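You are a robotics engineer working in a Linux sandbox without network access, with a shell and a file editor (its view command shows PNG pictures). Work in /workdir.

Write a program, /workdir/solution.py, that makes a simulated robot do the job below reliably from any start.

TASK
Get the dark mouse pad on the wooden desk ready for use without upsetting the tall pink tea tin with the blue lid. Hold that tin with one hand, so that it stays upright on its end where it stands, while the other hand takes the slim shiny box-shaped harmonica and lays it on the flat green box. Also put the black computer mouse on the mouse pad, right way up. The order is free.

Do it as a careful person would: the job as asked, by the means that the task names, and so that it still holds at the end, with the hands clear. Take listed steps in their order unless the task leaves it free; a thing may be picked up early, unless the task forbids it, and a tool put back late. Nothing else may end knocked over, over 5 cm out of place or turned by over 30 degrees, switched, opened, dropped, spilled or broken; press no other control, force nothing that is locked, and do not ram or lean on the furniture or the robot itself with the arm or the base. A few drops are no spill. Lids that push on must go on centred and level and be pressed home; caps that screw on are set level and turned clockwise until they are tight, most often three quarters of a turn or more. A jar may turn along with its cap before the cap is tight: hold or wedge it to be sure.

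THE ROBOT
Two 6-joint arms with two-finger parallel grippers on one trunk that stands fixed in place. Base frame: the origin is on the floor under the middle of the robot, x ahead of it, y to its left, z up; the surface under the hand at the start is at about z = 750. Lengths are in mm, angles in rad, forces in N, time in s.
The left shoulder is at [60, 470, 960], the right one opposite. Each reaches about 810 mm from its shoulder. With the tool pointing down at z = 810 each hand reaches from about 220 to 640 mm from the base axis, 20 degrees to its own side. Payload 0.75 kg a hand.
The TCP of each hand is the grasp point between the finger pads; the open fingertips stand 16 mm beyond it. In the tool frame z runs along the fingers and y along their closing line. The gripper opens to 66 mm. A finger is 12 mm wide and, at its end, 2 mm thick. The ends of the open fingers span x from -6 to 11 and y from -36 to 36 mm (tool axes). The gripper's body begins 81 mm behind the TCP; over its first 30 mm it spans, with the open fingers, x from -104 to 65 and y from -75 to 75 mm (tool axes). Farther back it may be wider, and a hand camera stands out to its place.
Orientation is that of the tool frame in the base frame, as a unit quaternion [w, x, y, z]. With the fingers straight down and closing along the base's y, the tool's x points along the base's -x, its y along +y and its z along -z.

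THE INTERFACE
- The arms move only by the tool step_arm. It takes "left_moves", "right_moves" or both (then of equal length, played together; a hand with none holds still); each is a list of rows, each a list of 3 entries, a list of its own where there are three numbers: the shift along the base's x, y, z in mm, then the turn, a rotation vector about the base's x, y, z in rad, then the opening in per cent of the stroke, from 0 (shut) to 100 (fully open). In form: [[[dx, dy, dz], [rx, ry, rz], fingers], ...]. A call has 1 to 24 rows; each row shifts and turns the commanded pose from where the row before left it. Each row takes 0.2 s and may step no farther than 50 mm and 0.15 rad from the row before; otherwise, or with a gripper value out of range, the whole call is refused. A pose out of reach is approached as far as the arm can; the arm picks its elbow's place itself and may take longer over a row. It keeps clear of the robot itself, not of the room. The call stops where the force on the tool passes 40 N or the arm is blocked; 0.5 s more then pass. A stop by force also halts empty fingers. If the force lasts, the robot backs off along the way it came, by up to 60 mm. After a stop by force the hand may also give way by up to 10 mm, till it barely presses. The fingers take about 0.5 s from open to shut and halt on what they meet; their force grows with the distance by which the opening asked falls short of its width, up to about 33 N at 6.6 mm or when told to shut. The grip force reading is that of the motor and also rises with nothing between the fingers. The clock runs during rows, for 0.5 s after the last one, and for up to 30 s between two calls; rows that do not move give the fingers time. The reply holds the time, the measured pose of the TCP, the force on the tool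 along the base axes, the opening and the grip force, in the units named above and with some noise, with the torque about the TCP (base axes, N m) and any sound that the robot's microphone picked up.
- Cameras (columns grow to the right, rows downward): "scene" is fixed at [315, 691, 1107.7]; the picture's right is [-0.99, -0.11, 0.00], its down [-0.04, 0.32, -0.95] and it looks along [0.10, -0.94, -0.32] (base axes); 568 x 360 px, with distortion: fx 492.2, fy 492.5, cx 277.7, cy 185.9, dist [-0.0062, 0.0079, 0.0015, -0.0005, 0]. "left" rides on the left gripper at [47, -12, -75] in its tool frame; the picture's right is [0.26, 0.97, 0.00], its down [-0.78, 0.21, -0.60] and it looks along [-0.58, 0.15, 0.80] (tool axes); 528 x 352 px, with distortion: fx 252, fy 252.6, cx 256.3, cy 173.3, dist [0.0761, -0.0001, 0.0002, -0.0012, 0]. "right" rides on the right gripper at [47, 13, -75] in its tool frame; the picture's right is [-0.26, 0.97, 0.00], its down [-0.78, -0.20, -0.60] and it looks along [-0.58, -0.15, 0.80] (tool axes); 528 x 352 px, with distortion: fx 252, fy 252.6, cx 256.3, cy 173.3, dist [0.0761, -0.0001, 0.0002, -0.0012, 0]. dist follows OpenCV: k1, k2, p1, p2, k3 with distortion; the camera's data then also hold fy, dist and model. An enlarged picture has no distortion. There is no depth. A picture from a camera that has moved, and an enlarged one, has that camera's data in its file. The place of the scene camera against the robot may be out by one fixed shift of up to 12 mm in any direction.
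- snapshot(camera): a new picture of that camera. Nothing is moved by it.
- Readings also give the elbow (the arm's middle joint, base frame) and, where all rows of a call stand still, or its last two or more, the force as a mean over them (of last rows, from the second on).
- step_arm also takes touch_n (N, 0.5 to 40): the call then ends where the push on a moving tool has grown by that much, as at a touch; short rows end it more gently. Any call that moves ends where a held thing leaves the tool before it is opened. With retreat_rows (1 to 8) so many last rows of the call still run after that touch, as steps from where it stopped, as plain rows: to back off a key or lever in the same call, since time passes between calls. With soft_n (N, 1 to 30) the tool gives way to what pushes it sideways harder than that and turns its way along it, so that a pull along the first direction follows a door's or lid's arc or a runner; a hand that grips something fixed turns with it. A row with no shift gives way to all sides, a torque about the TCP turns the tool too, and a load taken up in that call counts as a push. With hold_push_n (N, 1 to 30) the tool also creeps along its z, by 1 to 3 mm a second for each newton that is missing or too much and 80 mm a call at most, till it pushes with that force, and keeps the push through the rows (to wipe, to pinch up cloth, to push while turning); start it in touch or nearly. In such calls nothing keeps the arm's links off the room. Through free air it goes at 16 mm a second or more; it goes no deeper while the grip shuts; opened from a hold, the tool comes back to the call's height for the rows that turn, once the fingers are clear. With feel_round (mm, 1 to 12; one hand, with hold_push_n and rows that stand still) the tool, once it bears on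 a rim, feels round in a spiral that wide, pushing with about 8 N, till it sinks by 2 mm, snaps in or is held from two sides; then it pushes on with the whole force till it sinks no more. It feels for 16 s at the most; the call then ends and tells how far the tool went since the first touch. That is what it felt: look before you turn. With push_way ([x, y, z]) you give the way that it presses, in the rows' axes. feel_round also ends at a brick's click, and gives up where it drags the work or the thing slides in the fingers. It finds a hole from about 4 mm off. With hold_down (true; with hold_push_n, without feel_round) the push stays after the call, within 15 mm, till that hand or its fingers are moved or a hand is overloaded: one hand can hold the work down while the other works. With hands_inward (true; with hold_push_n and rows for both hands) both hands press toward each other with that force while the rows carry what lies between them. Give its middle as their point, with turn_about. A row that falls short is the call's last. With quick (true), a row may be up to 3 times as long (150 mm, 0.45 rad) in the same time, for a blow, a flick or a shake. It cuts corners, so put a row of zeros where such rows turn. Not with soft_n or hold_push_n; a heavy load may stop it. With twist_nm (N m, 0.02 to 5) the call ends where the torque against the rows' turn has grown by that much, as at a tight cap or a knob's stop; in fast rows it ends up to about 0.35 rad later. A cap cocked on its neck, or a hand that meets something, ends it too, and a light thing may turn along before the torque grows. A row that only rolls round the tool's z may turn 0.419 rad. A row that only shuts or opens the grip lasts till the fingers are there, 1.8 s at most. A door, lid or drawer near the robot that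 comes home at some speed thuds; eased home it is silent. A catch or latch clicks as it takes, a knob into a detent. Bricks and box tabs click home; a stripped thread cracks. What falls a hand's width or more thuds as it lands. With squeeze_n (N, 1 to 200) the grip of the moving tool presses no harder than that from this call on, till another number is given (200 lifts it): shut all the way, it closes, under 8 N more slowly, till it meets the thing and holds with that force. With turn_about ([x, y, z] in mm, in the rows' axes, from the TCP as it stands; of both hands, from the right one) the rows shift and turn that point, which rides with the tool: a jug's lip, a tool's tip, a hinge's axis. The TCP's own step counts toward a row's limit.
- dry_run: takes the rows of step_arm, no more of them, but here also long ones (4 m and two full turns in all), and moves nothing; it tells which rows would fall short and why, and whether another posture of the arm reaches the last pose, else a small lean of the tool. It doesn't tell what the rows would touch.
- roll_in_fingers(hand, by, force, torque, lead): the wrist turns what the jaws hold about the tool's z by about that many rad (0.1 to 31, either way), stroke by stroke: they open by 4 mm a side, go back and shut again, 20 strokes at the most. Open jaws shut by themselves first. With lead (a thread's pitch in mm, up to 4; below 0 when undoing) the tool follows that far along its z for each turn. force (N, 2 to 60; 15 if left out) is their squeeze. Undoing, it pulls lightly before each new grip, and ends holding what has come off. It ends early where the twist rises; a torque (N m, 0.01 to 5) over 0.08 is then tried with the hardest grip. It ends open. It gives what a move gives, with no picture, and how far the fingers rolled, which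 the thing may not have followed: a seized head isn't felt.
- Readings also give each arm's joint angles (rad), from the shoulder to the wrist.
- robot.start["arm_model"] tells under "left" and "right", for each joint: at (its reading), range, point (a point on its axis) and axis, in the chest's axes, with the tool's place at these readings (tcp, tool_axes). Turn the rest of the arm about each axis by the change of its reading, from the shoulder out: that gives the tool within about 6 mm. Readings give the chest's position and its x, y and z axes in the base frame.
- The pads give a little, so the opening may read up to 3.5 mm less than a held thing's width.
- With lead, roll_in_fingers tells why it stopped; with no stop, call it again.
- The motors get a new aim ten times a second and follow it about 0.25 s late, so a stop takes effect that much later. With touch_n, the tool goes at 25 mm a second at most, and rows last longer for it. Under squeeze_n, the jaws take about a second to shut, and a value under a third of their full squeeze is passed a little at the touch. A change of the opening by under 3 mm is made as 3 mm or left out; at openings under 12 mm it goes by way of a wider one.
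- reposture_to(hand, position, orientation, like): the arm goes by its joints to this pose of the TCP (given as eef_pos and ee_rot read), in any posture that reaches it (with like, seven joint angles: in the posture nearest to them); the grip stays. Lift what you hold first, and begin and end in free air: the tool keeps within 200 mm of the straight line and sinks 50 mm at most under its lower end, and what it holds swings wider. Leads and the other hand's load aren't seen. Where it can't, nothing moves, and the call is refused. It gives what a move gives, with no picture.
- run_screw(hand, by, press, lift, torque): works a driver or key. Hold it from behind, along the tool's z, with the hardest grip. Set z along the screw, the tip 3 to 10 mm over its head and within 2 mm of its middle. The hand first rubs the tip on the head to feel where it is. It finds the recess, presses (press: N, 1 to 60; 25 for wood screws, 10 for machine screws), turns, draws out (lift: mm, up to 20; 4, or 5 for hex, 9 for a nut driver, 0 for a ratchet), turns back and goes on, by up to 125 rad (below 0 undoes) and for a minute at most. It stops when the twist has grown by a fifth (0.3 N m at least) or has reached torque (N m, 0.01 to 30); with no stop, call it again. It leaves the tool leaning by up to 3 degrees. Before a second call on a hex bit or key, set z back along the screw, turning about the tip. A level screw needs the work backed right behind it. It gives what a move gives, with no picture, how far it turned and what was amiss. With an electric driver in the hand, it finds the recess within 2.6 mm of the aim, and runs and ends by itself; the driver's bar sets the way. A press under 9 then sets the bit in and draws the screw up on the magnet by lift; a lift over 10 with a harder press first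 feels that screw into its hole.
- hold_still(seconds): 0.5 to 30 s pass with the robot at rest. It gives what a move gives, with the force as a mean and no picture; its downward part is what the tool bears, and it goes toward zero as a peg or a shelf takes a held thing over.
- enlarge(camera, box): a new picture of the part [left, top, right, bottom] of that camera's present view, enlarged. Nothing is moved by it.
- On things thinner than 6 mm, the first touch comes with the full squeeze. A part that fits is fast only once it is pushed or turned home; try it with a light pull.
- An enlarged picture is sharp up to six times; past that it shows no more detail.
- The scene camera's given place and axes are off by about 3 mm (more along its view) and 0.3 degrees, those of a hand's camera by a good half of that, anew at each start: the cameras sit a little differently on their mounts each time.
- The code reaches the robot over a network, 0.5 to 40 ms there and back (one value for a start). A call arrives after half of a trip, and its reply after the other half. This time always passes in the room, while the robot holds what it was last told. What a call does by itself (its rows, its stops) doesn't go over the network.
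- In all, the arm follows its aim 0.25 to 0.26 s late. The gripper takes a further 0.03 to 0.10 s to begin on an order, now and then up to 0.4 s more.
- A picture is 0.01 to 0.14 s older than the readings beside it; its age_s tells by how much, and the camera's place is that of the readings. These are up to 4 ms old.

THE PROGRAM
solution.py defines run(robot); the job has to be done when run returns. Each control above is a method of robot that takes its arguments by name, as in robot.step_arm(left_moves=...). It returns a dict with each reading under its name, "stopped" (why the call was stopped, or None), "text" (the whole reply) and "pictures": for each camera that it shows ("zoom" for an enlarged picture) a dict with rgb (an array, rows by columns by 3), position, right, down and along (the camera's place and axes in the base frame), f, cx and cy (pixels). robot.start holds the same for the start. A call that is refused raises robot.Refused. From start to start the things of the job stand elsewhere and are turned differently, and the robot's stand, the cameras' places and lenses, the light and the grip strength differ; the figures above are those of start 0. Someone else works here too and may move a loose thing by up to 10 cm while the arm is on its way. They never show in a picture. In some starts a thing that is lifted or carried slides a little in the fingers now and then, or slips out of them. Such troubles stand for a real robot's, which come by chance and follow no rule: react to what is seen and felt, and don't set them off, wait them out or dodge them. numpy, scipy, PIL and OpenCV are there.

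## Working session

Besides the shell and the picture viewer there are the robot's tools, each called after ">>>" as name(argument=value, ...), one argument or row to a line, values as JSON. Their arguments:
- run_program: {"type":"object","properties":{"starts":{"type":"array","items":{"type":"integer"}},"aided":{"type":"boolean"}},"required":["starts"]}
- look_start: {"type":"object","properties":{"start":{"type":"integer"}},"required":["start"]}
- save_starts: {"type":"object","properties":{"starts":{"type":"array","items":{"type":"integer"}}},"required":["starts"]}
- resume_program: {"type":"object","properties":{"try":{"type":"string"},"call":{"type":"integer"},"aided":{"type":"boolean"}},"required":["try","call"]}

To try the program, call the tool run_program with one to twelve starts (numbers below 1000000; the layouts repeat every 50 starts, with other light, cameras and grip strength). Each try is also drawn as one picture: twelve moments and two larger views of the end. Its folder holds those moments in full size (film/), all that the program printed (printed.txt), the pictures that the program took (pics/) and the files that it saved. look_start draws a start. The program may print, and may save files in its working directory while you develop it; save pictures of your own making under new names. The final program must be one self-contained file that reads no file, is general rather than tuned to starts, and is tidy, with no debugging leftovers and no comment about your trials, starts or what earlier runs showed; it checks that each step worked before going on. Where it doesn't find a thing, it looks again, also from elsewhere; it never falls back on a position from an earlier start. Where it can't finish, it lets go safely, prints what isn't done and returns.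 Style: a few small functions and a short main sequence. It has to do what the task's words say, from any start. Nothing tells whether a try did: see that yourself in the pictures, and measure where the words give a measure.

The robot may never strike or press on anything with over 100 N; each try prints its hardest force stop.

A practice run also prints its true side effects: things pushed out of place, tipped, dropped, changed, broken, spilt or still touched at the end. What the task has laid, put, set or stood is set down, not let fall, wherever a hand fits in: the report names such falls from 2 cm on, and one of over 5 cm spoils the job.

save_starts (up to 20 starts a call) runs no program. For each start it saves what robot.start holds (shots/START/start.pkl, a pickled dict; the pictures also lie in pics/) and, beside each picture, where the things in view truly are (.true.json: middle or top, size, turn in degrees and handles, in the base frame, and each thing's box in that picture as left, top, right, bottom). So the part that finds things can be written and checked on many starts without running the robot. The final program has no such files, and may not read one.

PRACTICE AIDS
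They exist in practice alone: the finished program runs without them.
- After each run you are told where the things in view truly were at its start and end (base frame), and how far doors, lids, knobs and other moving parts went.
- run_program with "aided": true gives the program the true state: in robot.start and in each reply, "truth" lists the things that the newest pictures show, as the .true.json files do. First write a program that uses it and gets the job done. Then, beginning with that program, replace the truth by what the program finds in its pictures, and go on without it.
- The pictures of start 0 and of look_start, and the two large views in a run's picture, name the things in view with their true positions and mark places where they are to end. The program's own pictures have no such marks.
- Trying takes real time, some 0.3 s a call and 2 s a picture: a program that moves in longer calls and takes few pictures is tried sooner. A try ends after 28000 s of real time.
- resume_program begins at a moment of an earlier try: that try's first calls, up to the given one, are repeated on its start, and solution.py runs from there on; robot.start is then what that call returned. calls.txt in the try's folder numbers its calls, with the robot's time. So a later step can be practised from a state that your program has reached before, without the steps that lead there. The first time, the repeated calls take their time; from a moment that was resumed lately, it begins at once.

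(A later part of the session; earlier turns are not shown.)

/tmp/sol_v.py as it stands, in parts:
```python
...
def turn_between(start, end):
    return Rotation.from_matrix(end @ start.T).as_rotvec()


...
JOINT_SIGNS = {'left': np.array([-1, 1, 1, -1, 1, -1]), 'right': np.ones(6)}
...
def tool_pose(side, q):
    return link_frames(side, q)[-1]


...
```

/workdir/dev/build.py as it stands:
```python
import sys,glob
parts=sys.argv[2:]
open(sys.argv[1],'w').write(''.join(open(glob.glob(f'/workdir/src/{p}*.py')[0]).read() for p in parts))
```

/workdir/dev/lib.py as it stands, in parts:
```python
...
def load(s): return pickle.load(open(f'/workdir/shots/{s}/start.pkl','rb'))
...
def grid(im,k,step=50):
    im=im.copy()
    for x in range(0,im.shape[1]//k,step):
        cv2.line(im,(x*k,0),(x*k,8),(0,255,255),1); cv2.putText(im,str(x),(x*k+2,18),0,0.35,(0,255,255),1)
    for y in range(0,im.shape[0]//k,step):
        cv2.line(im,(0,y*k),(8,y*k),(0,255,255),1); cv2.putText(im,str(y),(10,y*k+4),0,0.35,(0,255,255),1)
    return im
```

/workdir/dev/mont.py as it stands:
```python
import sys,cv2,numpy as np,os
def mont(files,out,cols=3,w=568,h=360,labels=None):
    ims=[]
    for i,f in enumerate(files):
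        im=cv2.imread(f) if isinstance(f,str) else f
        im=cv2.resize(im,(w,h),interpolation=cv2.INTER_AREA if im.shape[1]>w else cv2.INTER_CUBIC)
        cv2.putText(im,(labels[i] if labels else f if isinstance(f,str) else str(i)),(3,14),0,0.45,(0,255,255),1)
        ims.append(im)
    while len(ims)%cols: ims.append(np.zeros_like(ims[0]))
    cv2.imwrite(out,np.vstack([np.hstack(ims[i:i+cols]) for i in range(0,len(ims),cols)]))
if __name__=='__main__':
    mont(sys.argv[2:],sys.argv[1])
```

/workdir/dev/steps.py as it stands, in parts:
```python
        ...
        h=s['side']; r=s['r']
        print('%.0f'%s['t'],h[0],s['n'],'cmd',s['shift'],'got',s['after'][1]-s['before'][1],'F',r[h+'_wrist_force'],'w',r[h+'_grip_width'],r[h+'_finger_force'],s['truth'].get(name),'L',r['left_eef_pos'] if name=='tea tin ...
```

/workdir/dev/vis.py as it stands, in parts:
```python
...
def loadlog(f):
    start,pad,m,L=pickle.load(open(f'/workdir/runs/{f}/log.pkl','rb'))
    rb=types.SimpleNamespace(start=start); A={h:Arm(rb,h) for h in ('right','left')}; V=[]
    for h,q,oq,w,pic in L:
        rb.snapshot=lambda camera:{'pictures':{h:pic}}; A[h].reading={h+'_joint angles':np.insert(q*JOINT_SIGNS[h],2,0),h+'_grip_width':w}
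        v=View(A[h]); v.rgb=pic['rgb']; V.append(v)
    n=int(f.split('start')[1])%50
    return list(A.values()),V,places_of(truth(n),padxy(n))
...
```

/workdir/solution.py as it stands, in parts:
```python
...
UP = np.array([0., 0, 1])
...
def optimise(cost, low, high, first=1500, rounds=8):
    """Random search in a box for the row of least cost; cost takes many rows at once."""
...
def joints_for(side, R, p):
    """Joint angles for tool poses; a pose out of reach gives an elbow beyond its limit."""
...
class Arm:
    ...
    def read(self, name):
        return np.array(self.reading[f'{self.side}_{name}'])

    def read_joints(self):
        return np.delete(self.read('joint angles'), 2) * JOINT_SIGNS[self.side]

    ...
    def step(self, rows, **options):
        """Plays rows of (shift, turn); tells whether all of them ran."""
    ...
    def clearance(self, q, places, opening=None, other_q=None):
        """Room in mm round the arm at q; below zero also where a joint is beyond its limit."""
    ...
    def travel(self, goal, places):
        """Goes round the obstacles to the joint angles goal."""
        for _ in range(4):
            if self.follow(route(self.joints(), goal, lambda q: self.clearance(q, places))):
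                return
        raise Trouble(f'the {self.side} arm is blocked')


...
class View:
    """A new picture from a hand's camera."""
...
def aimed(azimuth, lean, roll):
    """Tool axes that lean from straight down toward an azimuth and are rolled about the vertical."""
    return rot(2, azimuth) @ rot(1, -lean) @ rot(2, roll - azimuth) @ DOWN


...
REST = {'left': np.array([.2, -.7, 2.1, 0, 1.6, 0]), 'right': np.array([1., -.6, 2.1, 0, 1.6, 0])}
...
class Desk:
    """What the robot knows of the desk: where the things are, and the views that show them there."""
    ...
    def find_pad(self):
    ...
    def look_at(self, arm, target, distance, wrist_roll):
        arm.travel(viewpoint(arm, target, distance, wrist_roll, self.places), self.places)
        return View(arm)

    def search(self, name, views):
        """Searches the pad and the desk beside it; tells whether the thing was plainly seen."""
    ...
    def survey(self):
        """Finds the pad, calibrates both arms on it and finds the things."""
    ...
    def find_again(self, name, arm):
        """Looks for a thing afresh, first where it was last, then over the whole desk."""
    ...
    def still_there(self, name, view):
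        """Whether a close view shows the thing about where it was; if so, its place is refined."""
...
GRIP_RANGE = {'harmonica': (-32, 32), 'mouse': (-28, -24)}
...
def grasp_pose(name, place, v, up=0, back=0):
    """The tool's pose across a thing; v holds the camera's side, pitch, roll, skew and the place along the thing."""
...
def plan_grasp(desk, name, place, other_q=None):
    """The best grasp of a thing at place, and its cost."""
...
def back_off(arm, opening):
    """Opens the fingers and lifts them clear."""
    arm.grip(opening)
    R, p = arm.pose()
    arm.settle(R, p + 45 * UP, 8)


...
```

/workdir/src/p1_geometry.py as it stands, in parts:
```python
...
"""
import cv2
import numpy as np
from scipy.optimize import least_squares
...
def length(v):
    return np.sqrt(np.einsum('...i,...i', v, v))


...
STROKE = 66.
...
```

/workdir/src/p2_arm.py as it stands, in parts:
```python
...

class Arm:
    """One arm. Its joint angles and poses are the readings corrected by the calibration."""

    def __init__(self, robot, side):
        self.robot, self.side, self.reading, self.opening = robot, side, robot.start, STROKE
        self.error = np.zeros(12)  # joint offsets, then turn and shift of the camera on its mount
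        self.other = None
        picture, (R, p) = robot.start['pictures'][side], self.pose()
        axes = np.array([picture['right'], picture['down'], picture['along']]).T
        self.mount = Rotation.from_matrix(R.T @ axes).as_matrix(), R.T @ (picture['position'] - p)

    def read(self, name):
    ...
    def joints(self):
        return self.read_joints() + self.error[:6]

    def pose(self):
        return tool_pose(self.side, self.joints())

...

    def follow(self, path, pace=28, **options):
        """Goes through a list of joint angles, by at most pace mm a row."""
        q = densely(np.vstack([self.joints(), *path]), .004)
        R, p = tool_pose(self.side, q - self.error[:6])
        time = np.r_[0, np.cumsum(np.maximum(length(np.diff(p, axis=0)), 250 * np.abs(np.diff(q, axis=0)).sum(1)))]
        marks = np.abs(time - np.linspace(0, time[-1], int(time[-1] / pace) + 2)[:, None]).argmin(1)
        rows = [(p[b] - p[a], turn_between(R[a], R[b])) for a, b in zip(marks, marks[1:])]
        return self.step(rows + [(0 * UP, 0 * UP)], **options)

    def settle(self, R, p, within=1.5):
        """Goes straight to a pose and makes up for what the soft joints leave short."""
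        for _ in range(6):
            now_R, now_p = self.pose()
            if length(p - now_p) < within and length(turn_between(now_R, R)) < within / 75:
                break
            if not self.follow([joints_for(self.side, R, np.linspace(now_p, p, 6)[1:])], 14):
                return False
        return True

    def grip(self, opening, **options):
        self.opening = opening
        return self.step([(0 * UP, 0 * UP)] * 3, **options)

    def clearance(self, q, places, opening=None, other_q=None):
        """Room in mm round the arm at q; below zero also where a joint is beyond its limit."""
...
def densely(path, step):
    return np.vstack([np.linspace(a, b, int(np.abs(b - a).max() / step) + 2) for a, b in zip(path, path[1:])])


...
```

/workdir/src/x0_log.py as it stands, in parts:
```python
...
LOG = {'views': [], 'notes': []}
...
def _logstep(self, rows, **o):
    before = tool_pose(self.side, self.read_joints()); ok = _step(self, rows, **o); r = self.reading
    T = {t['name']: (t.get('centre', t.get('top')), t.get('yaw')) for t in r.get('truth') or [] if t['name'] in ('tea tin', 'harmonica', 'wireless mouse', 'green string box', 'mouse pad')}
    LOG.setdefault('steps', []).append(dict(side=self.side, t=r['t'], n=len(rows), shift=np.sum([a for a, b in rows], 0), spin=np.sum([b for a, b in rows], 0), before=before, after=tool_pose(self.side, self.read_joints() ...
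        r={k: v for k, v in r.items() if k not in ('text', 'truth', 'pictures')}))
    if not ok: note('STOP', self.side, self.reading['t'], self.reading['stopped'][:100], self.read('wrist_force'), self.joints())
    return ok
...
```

View /workdir/dev/m1.png

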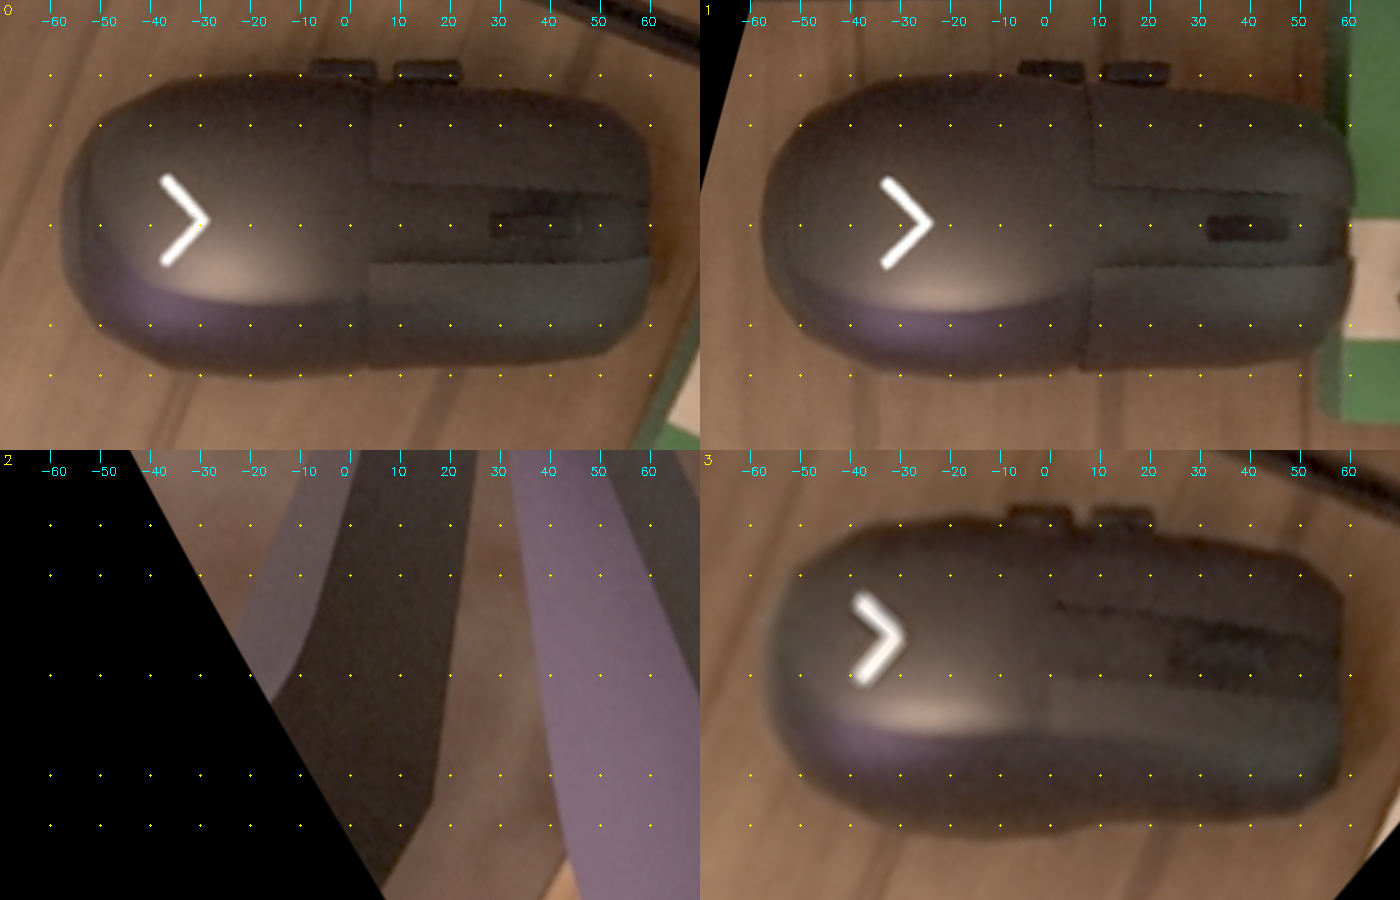

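```bash
cd /workdir/dev; export OMP_NUM_THREADS=1 OPENBLAS_NUM_THREADS=1; cat > slack.py <<'E'
from vis import *
import matplotlib; matplotlib.use('Agg'); import matplotlib.pyplot as plt
def jac(side,q):
    R,p=tool_pose(side,q); R2,p2=tool_pose(side,q+1e-5*np.eye(6))
    return np.c_[(p2-p)/1e-5/1000,[turn_between(R,r)/1e-5 for r in R2]].T
fig,ax=plt.subplots(2,6,figsize=(18,7))
for f in sys.argv[1:]:
    S=pickle.load(open(f'../runs/{f}/steps.pkl','rb')); last={}
    for s in S:
        h=s['side']; r=s['r']; q=np.delete(r[h+'_joint angles'],2)*JOINT_SIGNS[h]; J=jac(h,q)
        tau=J.T@np.r_[r[h+'_wrist_force'],r[h+'_wrist_torque']]
        if h in last and not r['stopped'] and not last[h][2] and not s['o']:
            q0,t0,_=last[h]; dq=q-q0
            if np.abs(dq).max()<.15:
                dc=np.linalg.solve(jac(h,(q+q0)/2),np.r_[s['shift']/1000,s['spin']])
                for j in range(6): ax[0,j].plot(dc[j]-dq[j],tau[j]-t0[j],'.',c='rb'[h=='left'])
            for j in range(6): ax[1,j].plot(np.clip(dq[j],-.1,.1),tau[j],'.',c='rgbk'[(h=='left')+2*sys.argv[1:].index(f)%4])
        last[h]=(q,tau,r['stopped'])
for a in ax.ravel(): a.grid()
plt.tight_layout(); plt.savefig('m1.png',dpi=85)
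E
python -c "import matplotlib" && python slack.py 012_start5 012_start10
```

```text
Traceback (most recent call last):
  File "<string>", line 1, in <module>
    import matplotlib
ModuleNotFoundError: No module named 'matplotlib'
```

```bash
cd /workdir/dev; export OMP_NUM_THREADS=1 OPENBLAS_NUM_THREADS=1; cat > plot.py <<'E'
import numpy as np,cv2
COL=[(255,0,0),(0,0,255),(0,160,0),(0,0,0),(255,140,0),(160,0,160),(0,170,170)]
def scatter(sets,title='',w=300,h=300,line=False):
    im=np.full((h,w,3),255,np.uint8); A=np.vstack([s for s in sets if len(s)]); lo,hi=A.min(0),A.max(0); m=(hi-lo)*.06+1e-9; lo=lo-m; hi=hi+m
    px=lambda p:(int((p[0]-lo[0])/(hi[0]-lo[0])*w),int((hi[1]-p[1])/(hi[1]-lo[1])*h))
    cv2.line(im,px((lo[0],0)),px((hi[0],0)),(200,200,200)); cv2.line(im,px((0,lo[1])),px((0,hi[1])),(200,200,200))
    for s,c in zip(sets,COL*3):
        for p in s: cv2.circle(im,px(p),2,c,-1)
        if line and len(s): cv2.polylines(im,[np.array([px(p) for p in s])],False,c)
    cv2.putText(im,'%s x[%.3g,%.3g]'%(title,lo[0],hi[0]),(2,12),0,.4,(0,0,0)); cv2.putText(im,'y[%.3g,%.3g]'%(lo[1],hi[1]),(2,26),0,.4,(0,0,0)); cv2.rectangle(im,(0,0),(w-1,h-1),(0,0,0)); return im
def sheet(rows,f='m1.png'): cv2.imwrite(f,np.vstack([np.hstack(r) for r in rows])[...,::-1])
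E
cat > slack.py <<'E'
from vis import *
from plot import *
def jac(side,q):
    R,p=tool_pose(side,q); R2,p2=tool_pose(side,q+1e-5*np.eye(6))
    return np.c_[(p2-p)/1e-5/1000,[turn_between(R,r)/1e-5 for r in R2]].T
if __name__=='__main__':
  K=[[[] for _ in range(6)] for _ in range(6)]; F=[[[] for _ in range(6)] for _ in range(6)]
  for n,f in enumerate(sys.argv[1:]):
    S=pickle.load(open(f'../runs/{f}/steps.pkl','rb')); last={}
    for s in S:
        h=s['side']; r=s['r']; q=np.delete(r[h+'_joint angles'],2)*JOINT_SIGNS[h]; J=jac(h,q)
        tau=J.T@np.r_[r[h+'_wrist_force'],r[h+'_wrist_torque']]; c=2*n+(h=='left')
        if h in last and not r['stopped'] and not last[h][2] and not s['o']:
            q0,t0,_=last[h]; dq=q-q0
            if np.abs(dq).max()<.15:
                dc=np.linalg.solve(jac(h,(q+q0)/2),np.r_[s['shift']/1000,s['spin']])
                for j in range(6): K[j][c].append((dc[j]-dq[j],tau[j]-t0[j]))
            for j in range(6): F[j][c].append((np.clip(dq[j],-.1,.1),tau[j]))
        last[h]=(q,tau,r['stopped'])
  sheet([[scatter([np.array(x) for x in X[j]],'j%d'%j,260) for j in range(6)] for X in (K,F)])
E
python slack.py 012_start5 012_start10
```

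```text
(no output)
```

View /workdir/dev/m1.png

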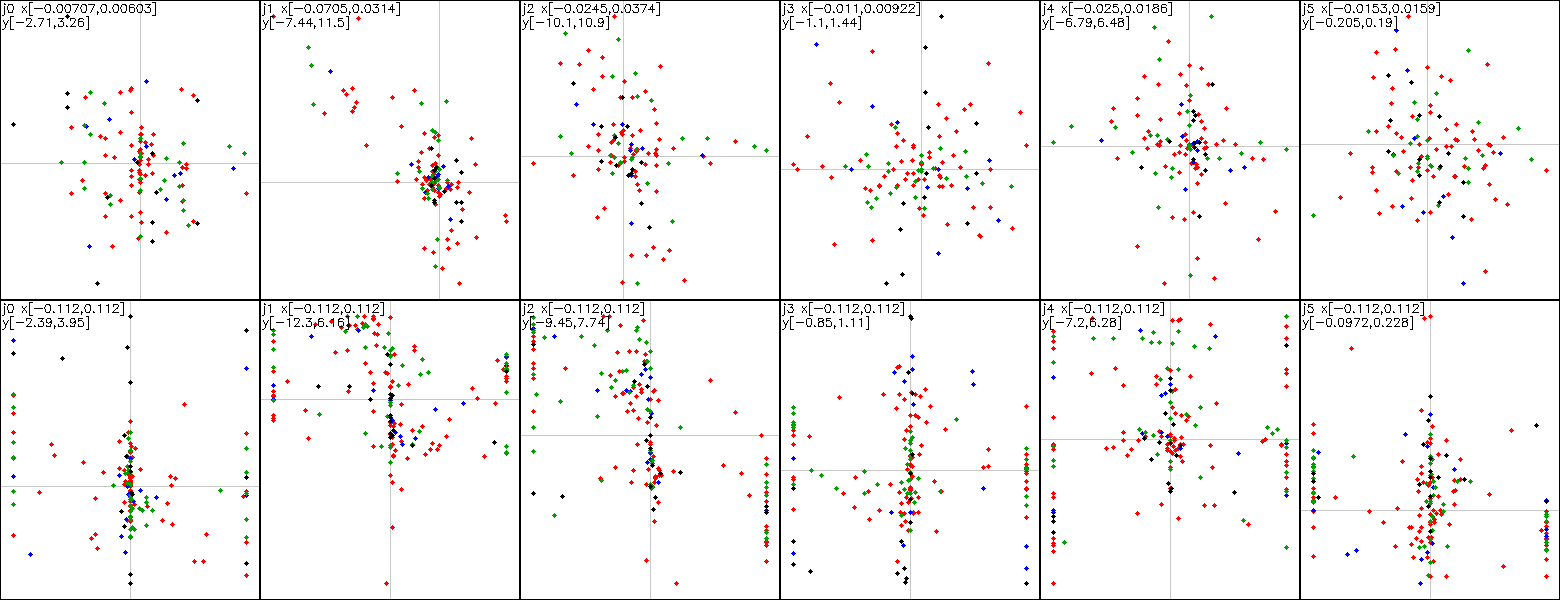

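```bash
cd /workdir; cat dev/build.py; cat > src/x1_slack.py <<'E'


def run(robot):
    import pickle
    desk = Desk(robot); desk.find_pad(); desk.search('tin', desk.views); out = []
    for arm, spots in ((desk.right, [(430, -150, 900), (560, 0, 940), (330, -200, 880)]), (desk.left, [(480, 100, 960)])):
        arm.other.travel(REST[arm.other.side], desk.places)
        for spot in spots:
            def cost(v):
                q = joints_for(arm.side, aimed(v[:, 0], v[:, 1], v[:, 2]), np.array(spot, float))
                return np.maximum(60 - arm.clearance(q, desk.places), 0) + 30 * np.maximum(.85 - q[:, 2], 0) + 5 * v[:, 1]
            v, c = optimise(cost, [-4, 0, -4], [4, 1, 4])
            if c > 30: continue
            arm.travel(joints_for(arm.side, aimed(*v), np.array(spot, float)), desk.places)
            sign = np.array([1, -1, -1, 1, -1, 1]); qc = arm.read_joints(); rec = []
            for d in [.05] + [-.008] * 8 + [0, 0] + [.008] * 10 + [0, 0] + [-.07, .07, -.07]:
                (Ra, pa), (Rb, pb) = tool_pose(arm.side, qc), tool_pose(arm.side, qc + d * sign); qc = qc + d * sign
                n = 4 if abs(d) > .02 else 1
                arm.step([((pb - pa) / n, turn_between(Ra, Rb) / n)] * n + [(0 * UP, 0 * UP)])
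                rec.append(np.r_[qc, arm.read_joints(), arm.read('wrist_force'), arm.read('wrist_torque')])
            out.append((arm.side, np.array(rec)))
    pickle.dump(out, open('slack.pkl', 'wb'))
def note(*a): pass
E
python dev/build.py solution.py p1 p2 p3 p4 x1; tail -3 solution.py
```

```text
import sys,glob
parts=sys.argv[2:]
open(sys.argv[1],'w').write(''.join(open(glob.glob(f'/workdir/src/{p}*.py')[0]).read() for p in parts))
            if a.reading['stopped'] or np.abs(a.joints()-q).max()>.12: print(a.side,q,a.joints()-q,a.reading['stopped'],time.time()-t0)
        if a is R: R.travel(np.array([1.0,-.6,2.1,0,1.6,0.]),places)
    pickle.dump((robot.start,pad,{a.side:a.mount for a in (L,R)},log),open('log.pkl','wb'))
```

>>> run_program(
  starts=[5,10],
)

```text
start 5: the program crashed; ended at 0 s after 0 calls; force stops 0; side effects: none; picture: runs/013_start5/film.png
truly, at the start (base frame, mm): tea tin middle [490.0, 169.0, 809.0], turned -83.0 degrees; harmonica middle [431.0, 11.0, 763.0], turned -79.0 degrees; green string box middle [326.0, -186.0, 755.0], turned 177.0 degrees; wireless mouse middle [477.0, -148.0, 769.0], turned 136.0 degrees; mouse pad top [505.0, 91.0, 753.0], turned -90.0 degrees; foam windscreen middle [294.0, 292.0, 981.0], turned 136.0 degrees; microphone middle [287.0, 287.0, 949.0], turned to -0.0 degrees (shut -25.0, open 25.0); lid middle [490.0, 169.0, 860.0], turned -83.0 degrees; microphone plug middle [269.0, 273.0, 866.0], turned -90.0 degrees; computer glass door middle [492.0, -257.0, 958.0], turned to 0.0 degrees (shut 0.0, open 42.0); microphone cable middle [295.0, 296.0, 868.0]; boom head middle [339.0, 347.0, 903.0], turned to -0.0 degrees (shut -45.0, open 12.0); toy robot middle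 [363.0, -281.0, 820.0], turned -140.0 degrees; green string box flap middle [326.0, -185.0, 761.0], turned to -0.0 degrees (shut 0.0, open 150.0); second mouse button middle [445.0, -159.0, 773.0], slid to -0.0 (shut 0.0, open 1.0); scroll wheel middle [455.0, -171.0, 772.0], turned to 0.0 degrees (shut 0.0, open 360.0)
truly, at the end (base frame, mm): tea tin middle [490.0, 169.0, 809.0], turned -83.0 degrees; harmonica middle [431.0, 11.0, 763.0], turned -79.0 degrees; green string box middle [326.0, -186.0, 755.0], turned 177.0 degrees; wireless mouse middle [477.0, -148.0, 769.0], turned 136.0 degrees; mouse pad top [505.0, 91.0, 753.0], turned -90.0 degrees; foam windscreen middle [294.0, 292.0, 981.0], turned 136.0 degrees; microphone middle [287.0, 287.0, 949.0], turned to -0.0 degrees (shut -25.0, open 25.0); lid middle [490.0, 169.0, 860.0], turned -83.0 degrees; microphone plug middle [269.0, 273.0, 866.0], turned -90.0 degrees; computer glass door middle [492.0, -257.0, 958.0], turned to 0.0 degrees (shut 0.0, open 42.0); microphone cable middle [295.0, 296.0, 868.0]; boom head middle [339.0, 347.0, 903.0], turned to -0.0 degrees (shut -45.0, open 12.0); toy robot middle [363.0, -281.0, 820.0], turned -140.0 degrees; green string box flap middle [326.0, -185.0, 761.0], turned to -0.0 degrees (shut 0.0, open 150.0); second mouse button middle [445.0, -159.0, 773.0], slid to -0.0 (shut 0.0, open 1.0); scroll wheel middle [455.0, -171.0, 772.0], turned to 0.0 degrees (shut 0.0, open 360.0)
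truly, parts that move: microphone turns from -25 (shut) to 25 (open) degrees: -0 at the start, -0 to -0 on the way, -0 at the end; computer glass door turns from 0 (shut) to 42 (open) degrees: 0 at the start, 0 to 0 on the way, 0 at the end; boom head turns from -45 (shut) to 12 (open) degrees: -0 at the start, -0 to -0 on the way, -0 at the end; green string box flap turns from 0 (shut) to 150 (open) degrees: -0 at the start, -0 to -0 on the way, -0 at the end; second mouse button slides from 0 (shut) to 1 (open) mm: -0 at the start, -0 to -0 on the way, -0 at the end; scroll wheel turns from 0 (shut) to 360 (open) degrees: 0 at the start, 0 to 0 on the way, 0 at the end
Traceback (most recent call last):
  File "solution.py", line 608, in run
    T={t['name']:t for t in robot.start['truth']}
                            ~~~~~~~~~~~^^^^^^^^^
KeyError: 'truth'

start 10: the program crashed; ended at 0 s after 0 calls; force stops 0; side effects: none; picture: runs/013_start10/film.png
truly, at the start (base frame, mm): tea tin middle [488.0, 140.0, 809.0], turned -44.0 degrees; harmonica middle [471.0, 27.0, 763.0], turned 52.0 degrees; green string box middle [363.0, -161.0, 755.0], turned -13.0 degrees; wireless mouse middle [487.0, -150.0, 769.0], turned 14.0 degrees; mouse pad top [505.0, 91.0, 753.0], turned -90.0 degrees; foam windscreen middle [294.0, 292.0, 981.0], turned 136.0 degrees; microphone middle [287.0, 287.0, 949.0], turned to -0.0 degrees (shut -25.0, open 25.0); microphone mute button middle [257.0, 275.0, 925.0], slid to -0.0 (shut 0.0, open 2.0); microphone plug middle [269.0, 273.0, 866.0], turned -90.0 degrees; computer glass door middle [492.0, -257.0, 958.0], turned to 0.0 degrees (shut 0.0, open 42.0); microphone cable middle [295.0, 296.0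, 868.0]; lid middle [488.0, 140.0, 860.0], turned -44.0 degrees; boom head middle [339.0, 347.0, 903.0], turned to -0.0 degrees (shut -45.0, open 12.0); toy robot middle [363.0, -281.0, 820.0], turned -140.0 degrees; green string box flap middle [363.0, -162.0, 761.0], turned to -0.0 degrees (shut 0.0, open 150.0); mouse forward button middle [455.0, -143.0, 769.0], slid to -0.0 (shut 0.0, open 1.0)
truly, at the end (base frame, mm): tea tin middle [488.0, 140.0, 809.0], turned -44.0 degrees; harmonica middle [471.0, 27.0, 763.0], turned 52.0 degrees; green string box middle [363.0, -161.0, 755.0], turned -13.0 degrees; wireless mouse middle [487.0, -150.0, 769.0], turned 14.0 degrees; mouse pad top [505.0, 91.0, 753.0], turned -90.0 degrees; foam windscreen middle [294.0, 292.0, 981.0], turned 136.0 degrees; microphone middle [287.0, 287.0, 949.0], turned to -0.0 degrees (shut -25.0, open 25.0); microphone mute button middle [257.0, 275.0, 925.0], slid to -0.0 (shut 0.0, open 2.0); microphone plug middle [269.0, 273.0, 866.0], turned -90.0 degrees; computer glass door middle [492.0, -257.0, 958.0], turned to 0.0 degrees (shut 0.0, open 42.0); microphone cable middle [295.0, 296.0, 868.0]; lid middle [488.0, 140.0, 860.0], turned -44.0 degrees; boom head middle [339.0, 347.0, 903.0], turned to -0.0 degrees (shut -45.0, open 12.0); toy robot middle [363.0, -281.0, 820.0], turned -140.0 degrees; green string box flap middle [363.0, -162.0, 761.0], turned to -0.0 degrees (shut 0.0, open 150.0); mouse forward button middle [455.0, -143.0, 769.0], slid to -0.0 (shut 0.0, open 1.0)
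truly, parts that move: microphone turns from -25 (shut) to 25 (open) degrees: -0 at the start, -0 to -0 on the way, -0 at the end; microphone mute button slides from 0 (shut) to 2 (open) mm: -0 at the start, -0 to -0 on the way, -0 at the end; computer glass door turns from 0 (shut) to 42 (open) degrees: 0 at the start, 0 to 0 on the way, 0 at the end; boom head turns from -45 (shut) to 12 (open) degrees: -0 at the start, -0 to -0 on the way, -0 at the end; green string box flap turns from 0 (shut) to 150 (open) degrees: -0 at the start, -0 to -0 on the way, -0 at the end; mouse forward button slides from 0 (shut) to 1 (open) mm: -0 at the start, -0 to -0 on the way, -0 at the end
Traceback (most recent call last):
  File "solution.py", line 608, in run
    T={t['name']:t for t in robot.start['truth']}
                            ~~~~~~~~~~~^^^^^^^^^
KeyError: 'truth'
```

```bash
cd /workdir; ls src; mkdir -p old; for f in src/*; do case $f in src/p[1-5]_*|src/x0_log.py|src/x1_slack.py) ;; *) mv $f old/;; esac; done; ls src; python dev/build.py solution.py p1 p2 p3 p4 x1; tail -3 solution.py
```

```text
p1_geometry.py
p2_arm.py
p3_vision.py
p4_survey.py
p5_skills.py
x0_log.py
x1_collect.py
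x1_slack.py
x2_pinch.py
p1_geometry.py
p2_arm.py
p3_vision.py
p4_survey.py
p5_skills.py
x0_log.py
x1_slack.py
            out.append((arm.side, np.array(rec)))
    pickle.dump(out, open('slack.pkl', 'wb'))
def note(*a): pass
```

>>> run_program(
  starts=[5,10],
  aided=true,
)

```text
start 5: the program ran to its end; ended at 161 s after 118 calls; force stops 0; side effects: none; picture: runs/014_start5/film.png
truly, at the start (base frame, mm): tea tin middle [490.0, 169.0, 809.0], turned -83.0 degrees; harmonica middle [431.0, 11.0, 763.0], turned -79.0 degrees; green string box middle [326.0, -186.0, 755.0], turned 177.0 degrees; wireless mouse middle [477.0, -148.0, 769.0], turned 136.0 degrees; mouse pad top [505.0, 91.0, 753.0], turned -90.0 degrees; foam windscreen middle [294.0, 292.0, 981.0], turned 136.0 degrees; microphone middle [287.0, 287.0, 949.0], turned to -0.0 degrees (shut -25.0, open 25.0); lid middle [490.0, 169.0, 860.0], turned -83.0 degrees; microphone plug middle [269.0, 273.0, 866.0], turned -90.0 degrees; computer glass door middle [492.0, -257.0, 958.0], turned to 0.0 degrees (shut 0.0, open 42.0); microphone cable middle [295.0, 296.0, 868.0]; boom head middle [339.0, 347.0, 903.0], turned to -0.0 degrees (shut -45.0, open 12.0); toy robot middle [363.0, -281.0, 820.0], turned -140.0 degrees; green string box flap middle [326.0, -185.0, 761.0], turned to -0.0 degrees (shut 0.0, open 150.0); second mouse button middle [445.0, -159.0, 773.0], slid to -0.0 (shut 0.0, open 1.0); scroll wheel middle [455.0, -171.0, 772.0], turned to 0.0 degrees (shut 0.0, open 360.0)
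truly, at the end (base frame, mm): tea tin middle [490.0, 169.0, 809.0], turned -83.0 degrees; harmonica middle [431.0, 11.0, 763.0], turned -79.0 degrees; green string box middle [326.0, -186.0, 755.0], turned 177.0 degrees; wireless mouse middle [477.0, -148.0, 769.0], turned 136.0 degrees; mouse pad top [505.0, 91.0, 753.0], turned -90.0 degrees; lid middle [490.0, 169.0, 860.0], turned -83.0 degrees; mouse pad middle [505.0, 91.0, 751.0], turned -89.0 degrees; monitor power button middle [664.0, 32.0, 881.0], slid to -0.0 (shut 0.0, open 2.0); end key middle [503.0, 267.0, 780.0], slid to -0.0 (shut 0.0, open 4.0); forward arrow key middle [484.0, 268.0, 778.0], slid to -0.0 (shut 0.0, open 4.0); page down key middle [522.0, 266.0, 782.0], slid to -0.0 (shut 0.0, open 4.0); page up key middle [541.0, 266.0, 784.0], slid to -0.0 (shut 0.0, open 4.0); home key middle [560.0, 265.0, 786.0], slid to -0.0 (shut 0.0, open 4.0); up arrow key middle [503.0, 286.0, 780.0], slid to -0.0 (shut 0.0, open 4.0); down arrow key middle [484.0, 287.0, 778.0], slid to -0.0 (shut 0.0, open 4.0); backslash key middle [541.0, 290.0, 784.0], slid to -0.0 (shut 0.0, open 4.0)
truly, parts that move: microphone turns from -25 (shut) to 25 (open) degrees: -0 at the start, -0 to -0 on the way, -0 at the end; computer glass door turns from 0 (shut) to 42 (open) degrees: 0 at the start, 0 to 0 on the way, 0 at the end; boom head turns from -45 (shut) to 12 (open) degrees: -0 at the start, -0 to -0 on the way, -0 at the end; green string box flap turns from 0 (shut) to 150 (open) degrees: -0 at the start, -0 to -0 on the way, -0 at the end; second mouse button slides from 0 (shut) to 1 (open) mm: -0 at the start, -0 to -0 on the way, -0 at the end; scroll wheel turns from 0 (shut) to 360 (open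) degrees: 0 at the start, 0 to 0 on the way, 0 at the end; forward arrow key slides from 0 (shut) to 4 (open) mm: -0 at the start, -0 to -0 on the way, -0 at the end; end key slides from 0 (shut) to 4 (open) mm: -0 at the start, -0 to -0 on the way, -0 at the end

start 10: the program ran to its end; ended at 164 s after 118 calls; force stops 0; side effects: none; picture: runs/014_start10/film.png
truly, at the start (base frame, mm): tea tin middle [488.0, 140.0, 809.0], turned -44.0 degrees; harmonica middle [471.0, 27.0, 763.0], turned 52.0 degrees; green string box middle [363.0, -161.0, 755.0], turned -13.0 degrees; wireless mouse middle [487.0, -150.0, 769.0], turned 14.0 degrees; mouse pad top [505.0, 91.0, 753.0], turned -90.0 degrees; foam windscreen middle [294.0, 292.0, 981.0], turned 136.0 degrees; microphone middle [287.0, 287.0, 949.0], turned to -0.0 degrees (shut -25.0, open 25.0); microphone mute button middle [257.0, 275.0, 925.0], slid to -0.0 (shut 0.0, open 2.0); microphone plug middle [269.0, 273.0, 866.0], turned -90.0 degrees; computer glass door middle [492.0, -257.0, 958.0], turned to 0.0 degrees (shut 0.0, open 42.0); microphone cable middle [295.0, 296.0, 868.0]; lid middle [488.0, 140.0, 860.0], turned -44.0 degrees; boom head middle [339.0, 347.0, 903.0], turned to -0.0 degrees (shut -45.0, open 12.0); toy robot middle [363.0, -281.0, 820.0], turned -140.0 degrees; green string box flap middle [363.0, -162.0, 761.0], turned to -0.0 degrees (shut 0.0, open 150.0); mouse forward button middle [455.0, -143.0, 769.0], slid to -0.0 (shut 0.0, open 1.0)
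truly, at the end (base frame, mm): tea tin middle [488.0, 140.0, 809.0], turned -44.0 degrees; harmonica middle [471.0, 27.0, 763.0], turned 52.0 degrees; green string box middle [363.0, -161.0, 755.0], turned -13.0 degrees; wireless mouse middle [487.0, -150.0, 769.0], turned 14.0 degrees; mouse pad top [505.0, 91.0, 753.0], turned -90.0 degrees; lid middle [488.0, 140.0, 860.0], turned -44.0 degrees; mouse pad middle [505.0, 91.0, 751.0], turned -89.0 degrees; monitor power button middle [664.0, 32.0, 881.0], slid to -0.0 (shut 0.0, open 2.0); end key middle [503.0, 267.0, 780.0], slid to -0.0 (shut 0.0, open 4.0); forward arrow key middle [484.0, 268.0, 778.0], slid to -0.0 (shut 0.0, open 4.0); page down key middle [522.0, 266.0, 782.0], slid to -0.0 (shut 0.0, open 4.0); page up key middle [541.0, 266.0, 784.0], slid to -0.0 (shut 0.0, open 4.0); home key middle [560.0, 265.0, 786.0], slid to -0.0 (shut 0.0, open 4.0); up arrow key middle [503.0, 286.0, 780.0], slid to -0.0 (shut 0.0, open 4.0); down arrow key middle [484.0, 287.0, 778.0], slid to -0.0 (shut 0.0, open 4.0); backslash key middle [541.0, 290.0, 784.0], slid to -0.0 (shut 0.0, open 4.0)
truly, parts that move: microphone turns from -25 (shut) to 25 (open) degrees: -0 at the start, -0 to -0 on the way, -0 at the end; microphone mute button slides from 0 (shut) to 2 (open) mm: -0 at the start, -0 to -0 on the way, -0 at the end; computer glass door turns from 0 (shut) to 42 (open) degrees: 0 at the start, 0 to 0 on the way, 0 at the end; boom head turns from -45 (shut) to 12 (open) degrees: -0 at the start, -0 to -0 on the way, -0 at the end; green string box flap turns from 0 (shut) to 150 (open) degrees: -0 at the start, -0 to -0 on the way, -0 at the end; mouse forward button slides from 0 (shut) to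 1 (open) mm: -0 at the start, -0 to -0 on the way, -0 at the end; forward arrow key slides from 0 (shut) to 4 (open) mm: -0 at the start, -0 to -0 on the way, -0 at the end; end key slides from 0 (shut) to 4 (open) mm: -0 at the start, -0 to -0 on the way, -0 at the end
```

```bash
cd /workdir/dev; export OMP_NUM_THREADS=1 OPENBLAS_NUM_THREADS=1; python - <<'E'
import pickle,numpy as np
from plot import *
np.set_printoptions(precision=2,suppress=True,linewidth=200)
rows=[]; sign=np.array([1,-1,-1,1,-1,1])
for f in ('014_start5','014_start10'):
    O=pickle.load(open(f'../runs/{f}/slack.pkl','rb'))
    rows.append([scatter([np.c_[(r[:,j]-r[0,j])*sign[j],(r[:,j]-r[:,6+j]-r[0,j]+r[0,6+j])*sign[j]]*1000 for h,r in O],'j%d'%j,260,line=True) for j in range(6)])
    for h,r in O:
        lag=(r[:,:6]-r[:,6:12])*sign*1000
        print(h,r[0,6:12],lag[20]-lag[8],lag[24]-lag[25], 'F',r[8,12:],r[20,12:])
sheet(rows)
E
```

```text
right [ 0.95  0.52  1.37 -0.5   1.25  0.56] [ 7. 47.  5. -2.  4.  6.] [ 7. 46. 16.  7.  5.  0.] F [-1.2  -0.6   4.3  -0.04 -0.1   0.  ] [ 2.2   1.1  -7.5  -0.03 -0.03  0.01]
right [ 0.99  0.92  0.8  -0.96  0.9  -0.92] [  5.  66. -23.  -5.  14.  14.] [  7.  59. -16.  -8.  14.  25.] F [-3.7  -5.6   4.    0.2   0.08  0.26] [ 1.    2.   -6.2  -0.11 -0.07 -0.14]
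right [ 1.    0.65  1.35 -0.35  1.76  2.43] [  5.  57. -11.   1.  16.   2.] [ 9. 49.  7.  2. 11.  2.] F [-3.9  -3.5   2.5   0.35 -0.03  0.01] [ 1.6   0.3  -6.5  -0.18  0.03  0.01]
left [-0.67  0.69  0.82  0.03  1.44  1.06] [ 5. 46. 14.  3. -2.  6.] [ 7. 56. -9.  0. 12.  0.] F [-3.9   4.4   1.7  -0.15 -0.33 -0.05] [11.1  -9.1  -2.2   0.09  0.33  0.04]
right [ 0.94  0.45  1.44 -0.41  1.13 -0.56] [ 5. 43.  1. 12. 15. -2.] [ 2. 43.  5.  6.  6.  4.] F [-0.7  -0.3   4.1   0.34 -0.04  0.  ] [ 0.8  -1.3  -6.3  -0.11 -0.08  0.03]
right [ 0.99  0.89  0.83 -0.92  0.84 -0.99] [  6.  61. -18.   3.  13.  12.] [  2.  56. -17.  -2.  20.  16.] F [ 3.7   5.1   4.7  -0.13  0.15 -0.21] [ 4.3   8.1  -5.5  -0.27  0.   -0.25]
right [ 1.04  0.63  1.36 -0.35  1.74  2.35] [ 3. 42.  3.  7. 14.  2.] [ 6. 42. 10.  3.  4. -3.] F [-0.1   1.7   3.7   0.37 -0.08  0.01] [ 4.7   4.5  -5.6  -0.28  0.07 -0.07]
left [-0.67  0.69  0.79  0.04  1.46  2.35] [ 5. 47.  4.  5.  3.  2.] [11. 38.  9.  2. 11.  9.] F [ 3.4  -2.4   4.8   0.06 -0.12  0.01] [ 5.3  -4.4  -4.2  -0.05  0.1   0.02]
```

View /workdir/dev/m1.png

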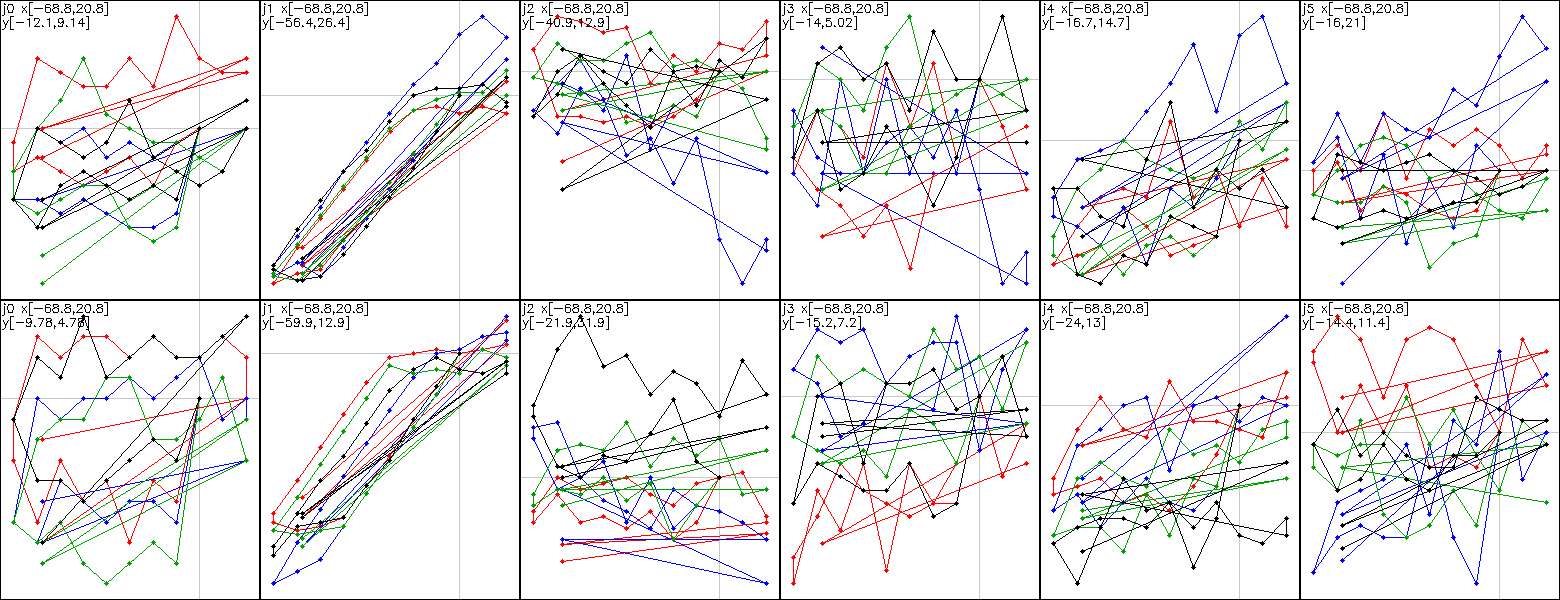

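```bash
cd /workdir; python - <<'E'
import re
p='src/p2_arm.py'; s=open(p).read()
s=s.replace('''class Arm:
    """One arm. Its joint angles and poses are the readings corrected by the calibration."""
''','''class Arm:
    """One arm. Its joint angles and poses are the readings corrected by the calibration."""
    SLACK = .021  # the shoulder's friction gives way only once the command leads it by this angle
''')
s=s.replace("""        self.other = None
""","""        self.other, self.lead = None, 0
""")
a=s.index("    def follow("); b=s.index("    def grip(")
s=s[:a]+'''    def follow(self, path, pace=28, **options):
        """Goes through a list of joint angles, by about pace mm a row; tells whether nothing stopped it."""
        q = densely(np.vstack([self.joints(), *path]), .002) - self.error[:6]
        q[:, 1] += list(accumulate(8 * np.diff(q[:, 1]), lambda lead, more: np.clip(lead + more, -self.SLACK, self.SLACK),
                                   initial=self.lead))
        R, p = tool_pose(self.side, q)
        time = np.r_[0, np.cumsum(np.maximum(length(np.diff(p, axis=0)), 250 * np.abs(np.diff(q, axis=0)).sum(1)))]
        marks = np.abs(time - np.linspace(0, time[-1], int(time[-1] / pace) + 2)[:, None]).argmin(1)
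        rows = [(p[b] - p[a], turn_between(R[a], R[b])) for a, b in zip(marks, marks[1:])]
        arrived = self.step(rows + [STILL], **options)
        self.lead = np.clip(q[-1, 1] - self.read_joints()[1], -self.SLACK, self.SLACK) if arrived else 0
        return arrived

    def settle(self, R, p, within, pace=14, **options):
        """Goes straight to a pose and makes up for what the soft joints leave short; tells whether it got there."""
        for _ in range(4):
            now_R, now_p = self.pose()
            if length(p - now_p) < within and length(turn_between(now_R, R)) < within / 75:
                break
            if not self.follow([joints_for(self.side, R, np.linspace(now_p, p, 6)[1:])], pace, **options):
                break
        return length(p - self.pose()[1]) < 2 * within

'''+s[b:]
s=s.replace("[(0 * UP, 0 * UP)] * 3","[STILL] * 3")
s=s.replace("\n\nclass Arm:","\n\nSTILL = (0 * UP, 0 * UP)\n\n\nclass Arm:")
open(p,'w').write(s)
p='src/p1_geometry.py'; s=open(p).read()
s=s.replace('"""\nimport cv2','"""\nfrom itertools import accumulate\n\nimport cv2')
open(p,'w').write(s)
p='src/x0_log.py'; s=open(p).read()
s=s.replace("(t.get('centre', t.get('top')), t.get('yaw'))","(t.get('centre', t.get('top')), t.get('yaw'), t.get('tilt'))")
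s=s.replace("    LOG.setdefault('steps'","    T.update({t['name']: t['now'] for t in r.get('truth') or [] if abs(t.get('now', 0)) > .05})\n    LOG.setdefault('steps'")
open(p,'w').write(s)
E
sed -n 1,12p src/p2_arm.py
cat > src/w2_mouse.py <<'E'


def run(robot):
    desk = Desk(robot); desk.survey(); arm = desk.right; name = 'mouse'
    desk.left.travel(REST['left'], desk.places)
    def T():
        return [(t['centre'], t['yaw'], t['tilt']) for t in arm.reading['truth'] if t['name'] == 'wireless mouse'] + [(t['name'], t['now']) for t in arm.reading['truth'] if abs(t.get('now', 0)) > .02]
    for along, squeeze in ((-20, 12), (-20, 200), (-25, 12), (-25, 200), (-16, 20), (-22, 20)):
        GRIP_RANGE['mouse'] = (along - .1, along + .1)
        v, cost = plan_grasp(desk, name, desk.places[name]); note('grasp', along, squeeze, v, cost)
        arm.opening = STROKE
        arm.travel(joints_for('right', *grasp_pose(name, desk.places[name], v, 25, 50)), desk.places)
        if not desk.still_there(name, View(arm)):
            desk.find_again(name, arm); continue
        note('before', T())
        arm.settle(*grasp_pose(name, desk.places[name], v, 36), 3)
        arm.settle(*grasp_pose(name, desk.places[name], v, 22), 2)
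        arm.settle(*grasp_pose(name, desk.places[name], v), 2.5, 5, touch_n=14)
        note('down', arm.pose()[1] - grasp_pose(name, desk.places[name], v)[1], arm.read('wrist_force'), T())
        arm.grip(0, squeeze_n=squeeze); note('closed', arm.read('grip_width'), arm.read('finger_force'), T())
        View(arm)
        R, p = arm.pose(); arm.settle(R, p + 18 * UP, 6, 8); note('up', arm.pose()[1] - p, arm.read('grip_width'), T())
        for _ in range(2):
            arm.step([STILL] * 24); note('wait', arm.read('grip_width'), T())
        View(arm)
        arm.settle(R, p + 4 * UP, 3, 8); arm.settle(R, p, 2, 4, touch_n=8); note('back', arm.pose()[1] - p, arm.read('grip_width'), T())
        back_off(arm, STROKE); note('free', T())
        desk.sightings[name] = []
        if not desk.still_there(name, desk.look_at(arm, desk.places[name][:3], 240, arm.joints()[5])): desk.find_again(name, arm)
E
python dev/build.py solution.py p1 p2 p3 p4 p5 w2 x0
```

```text
# ---------------------------------------------------------------- moving an arm

STILL = (0 * UP, 0 * UP)


class Arm:
    """One arm. Its joint angles and poses are the readings corrected by the calibration."""
    SLACK = .021  # the shoulder's friction gives way only once the command leads it by this angle

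    def __init__(self, robot, side):
```

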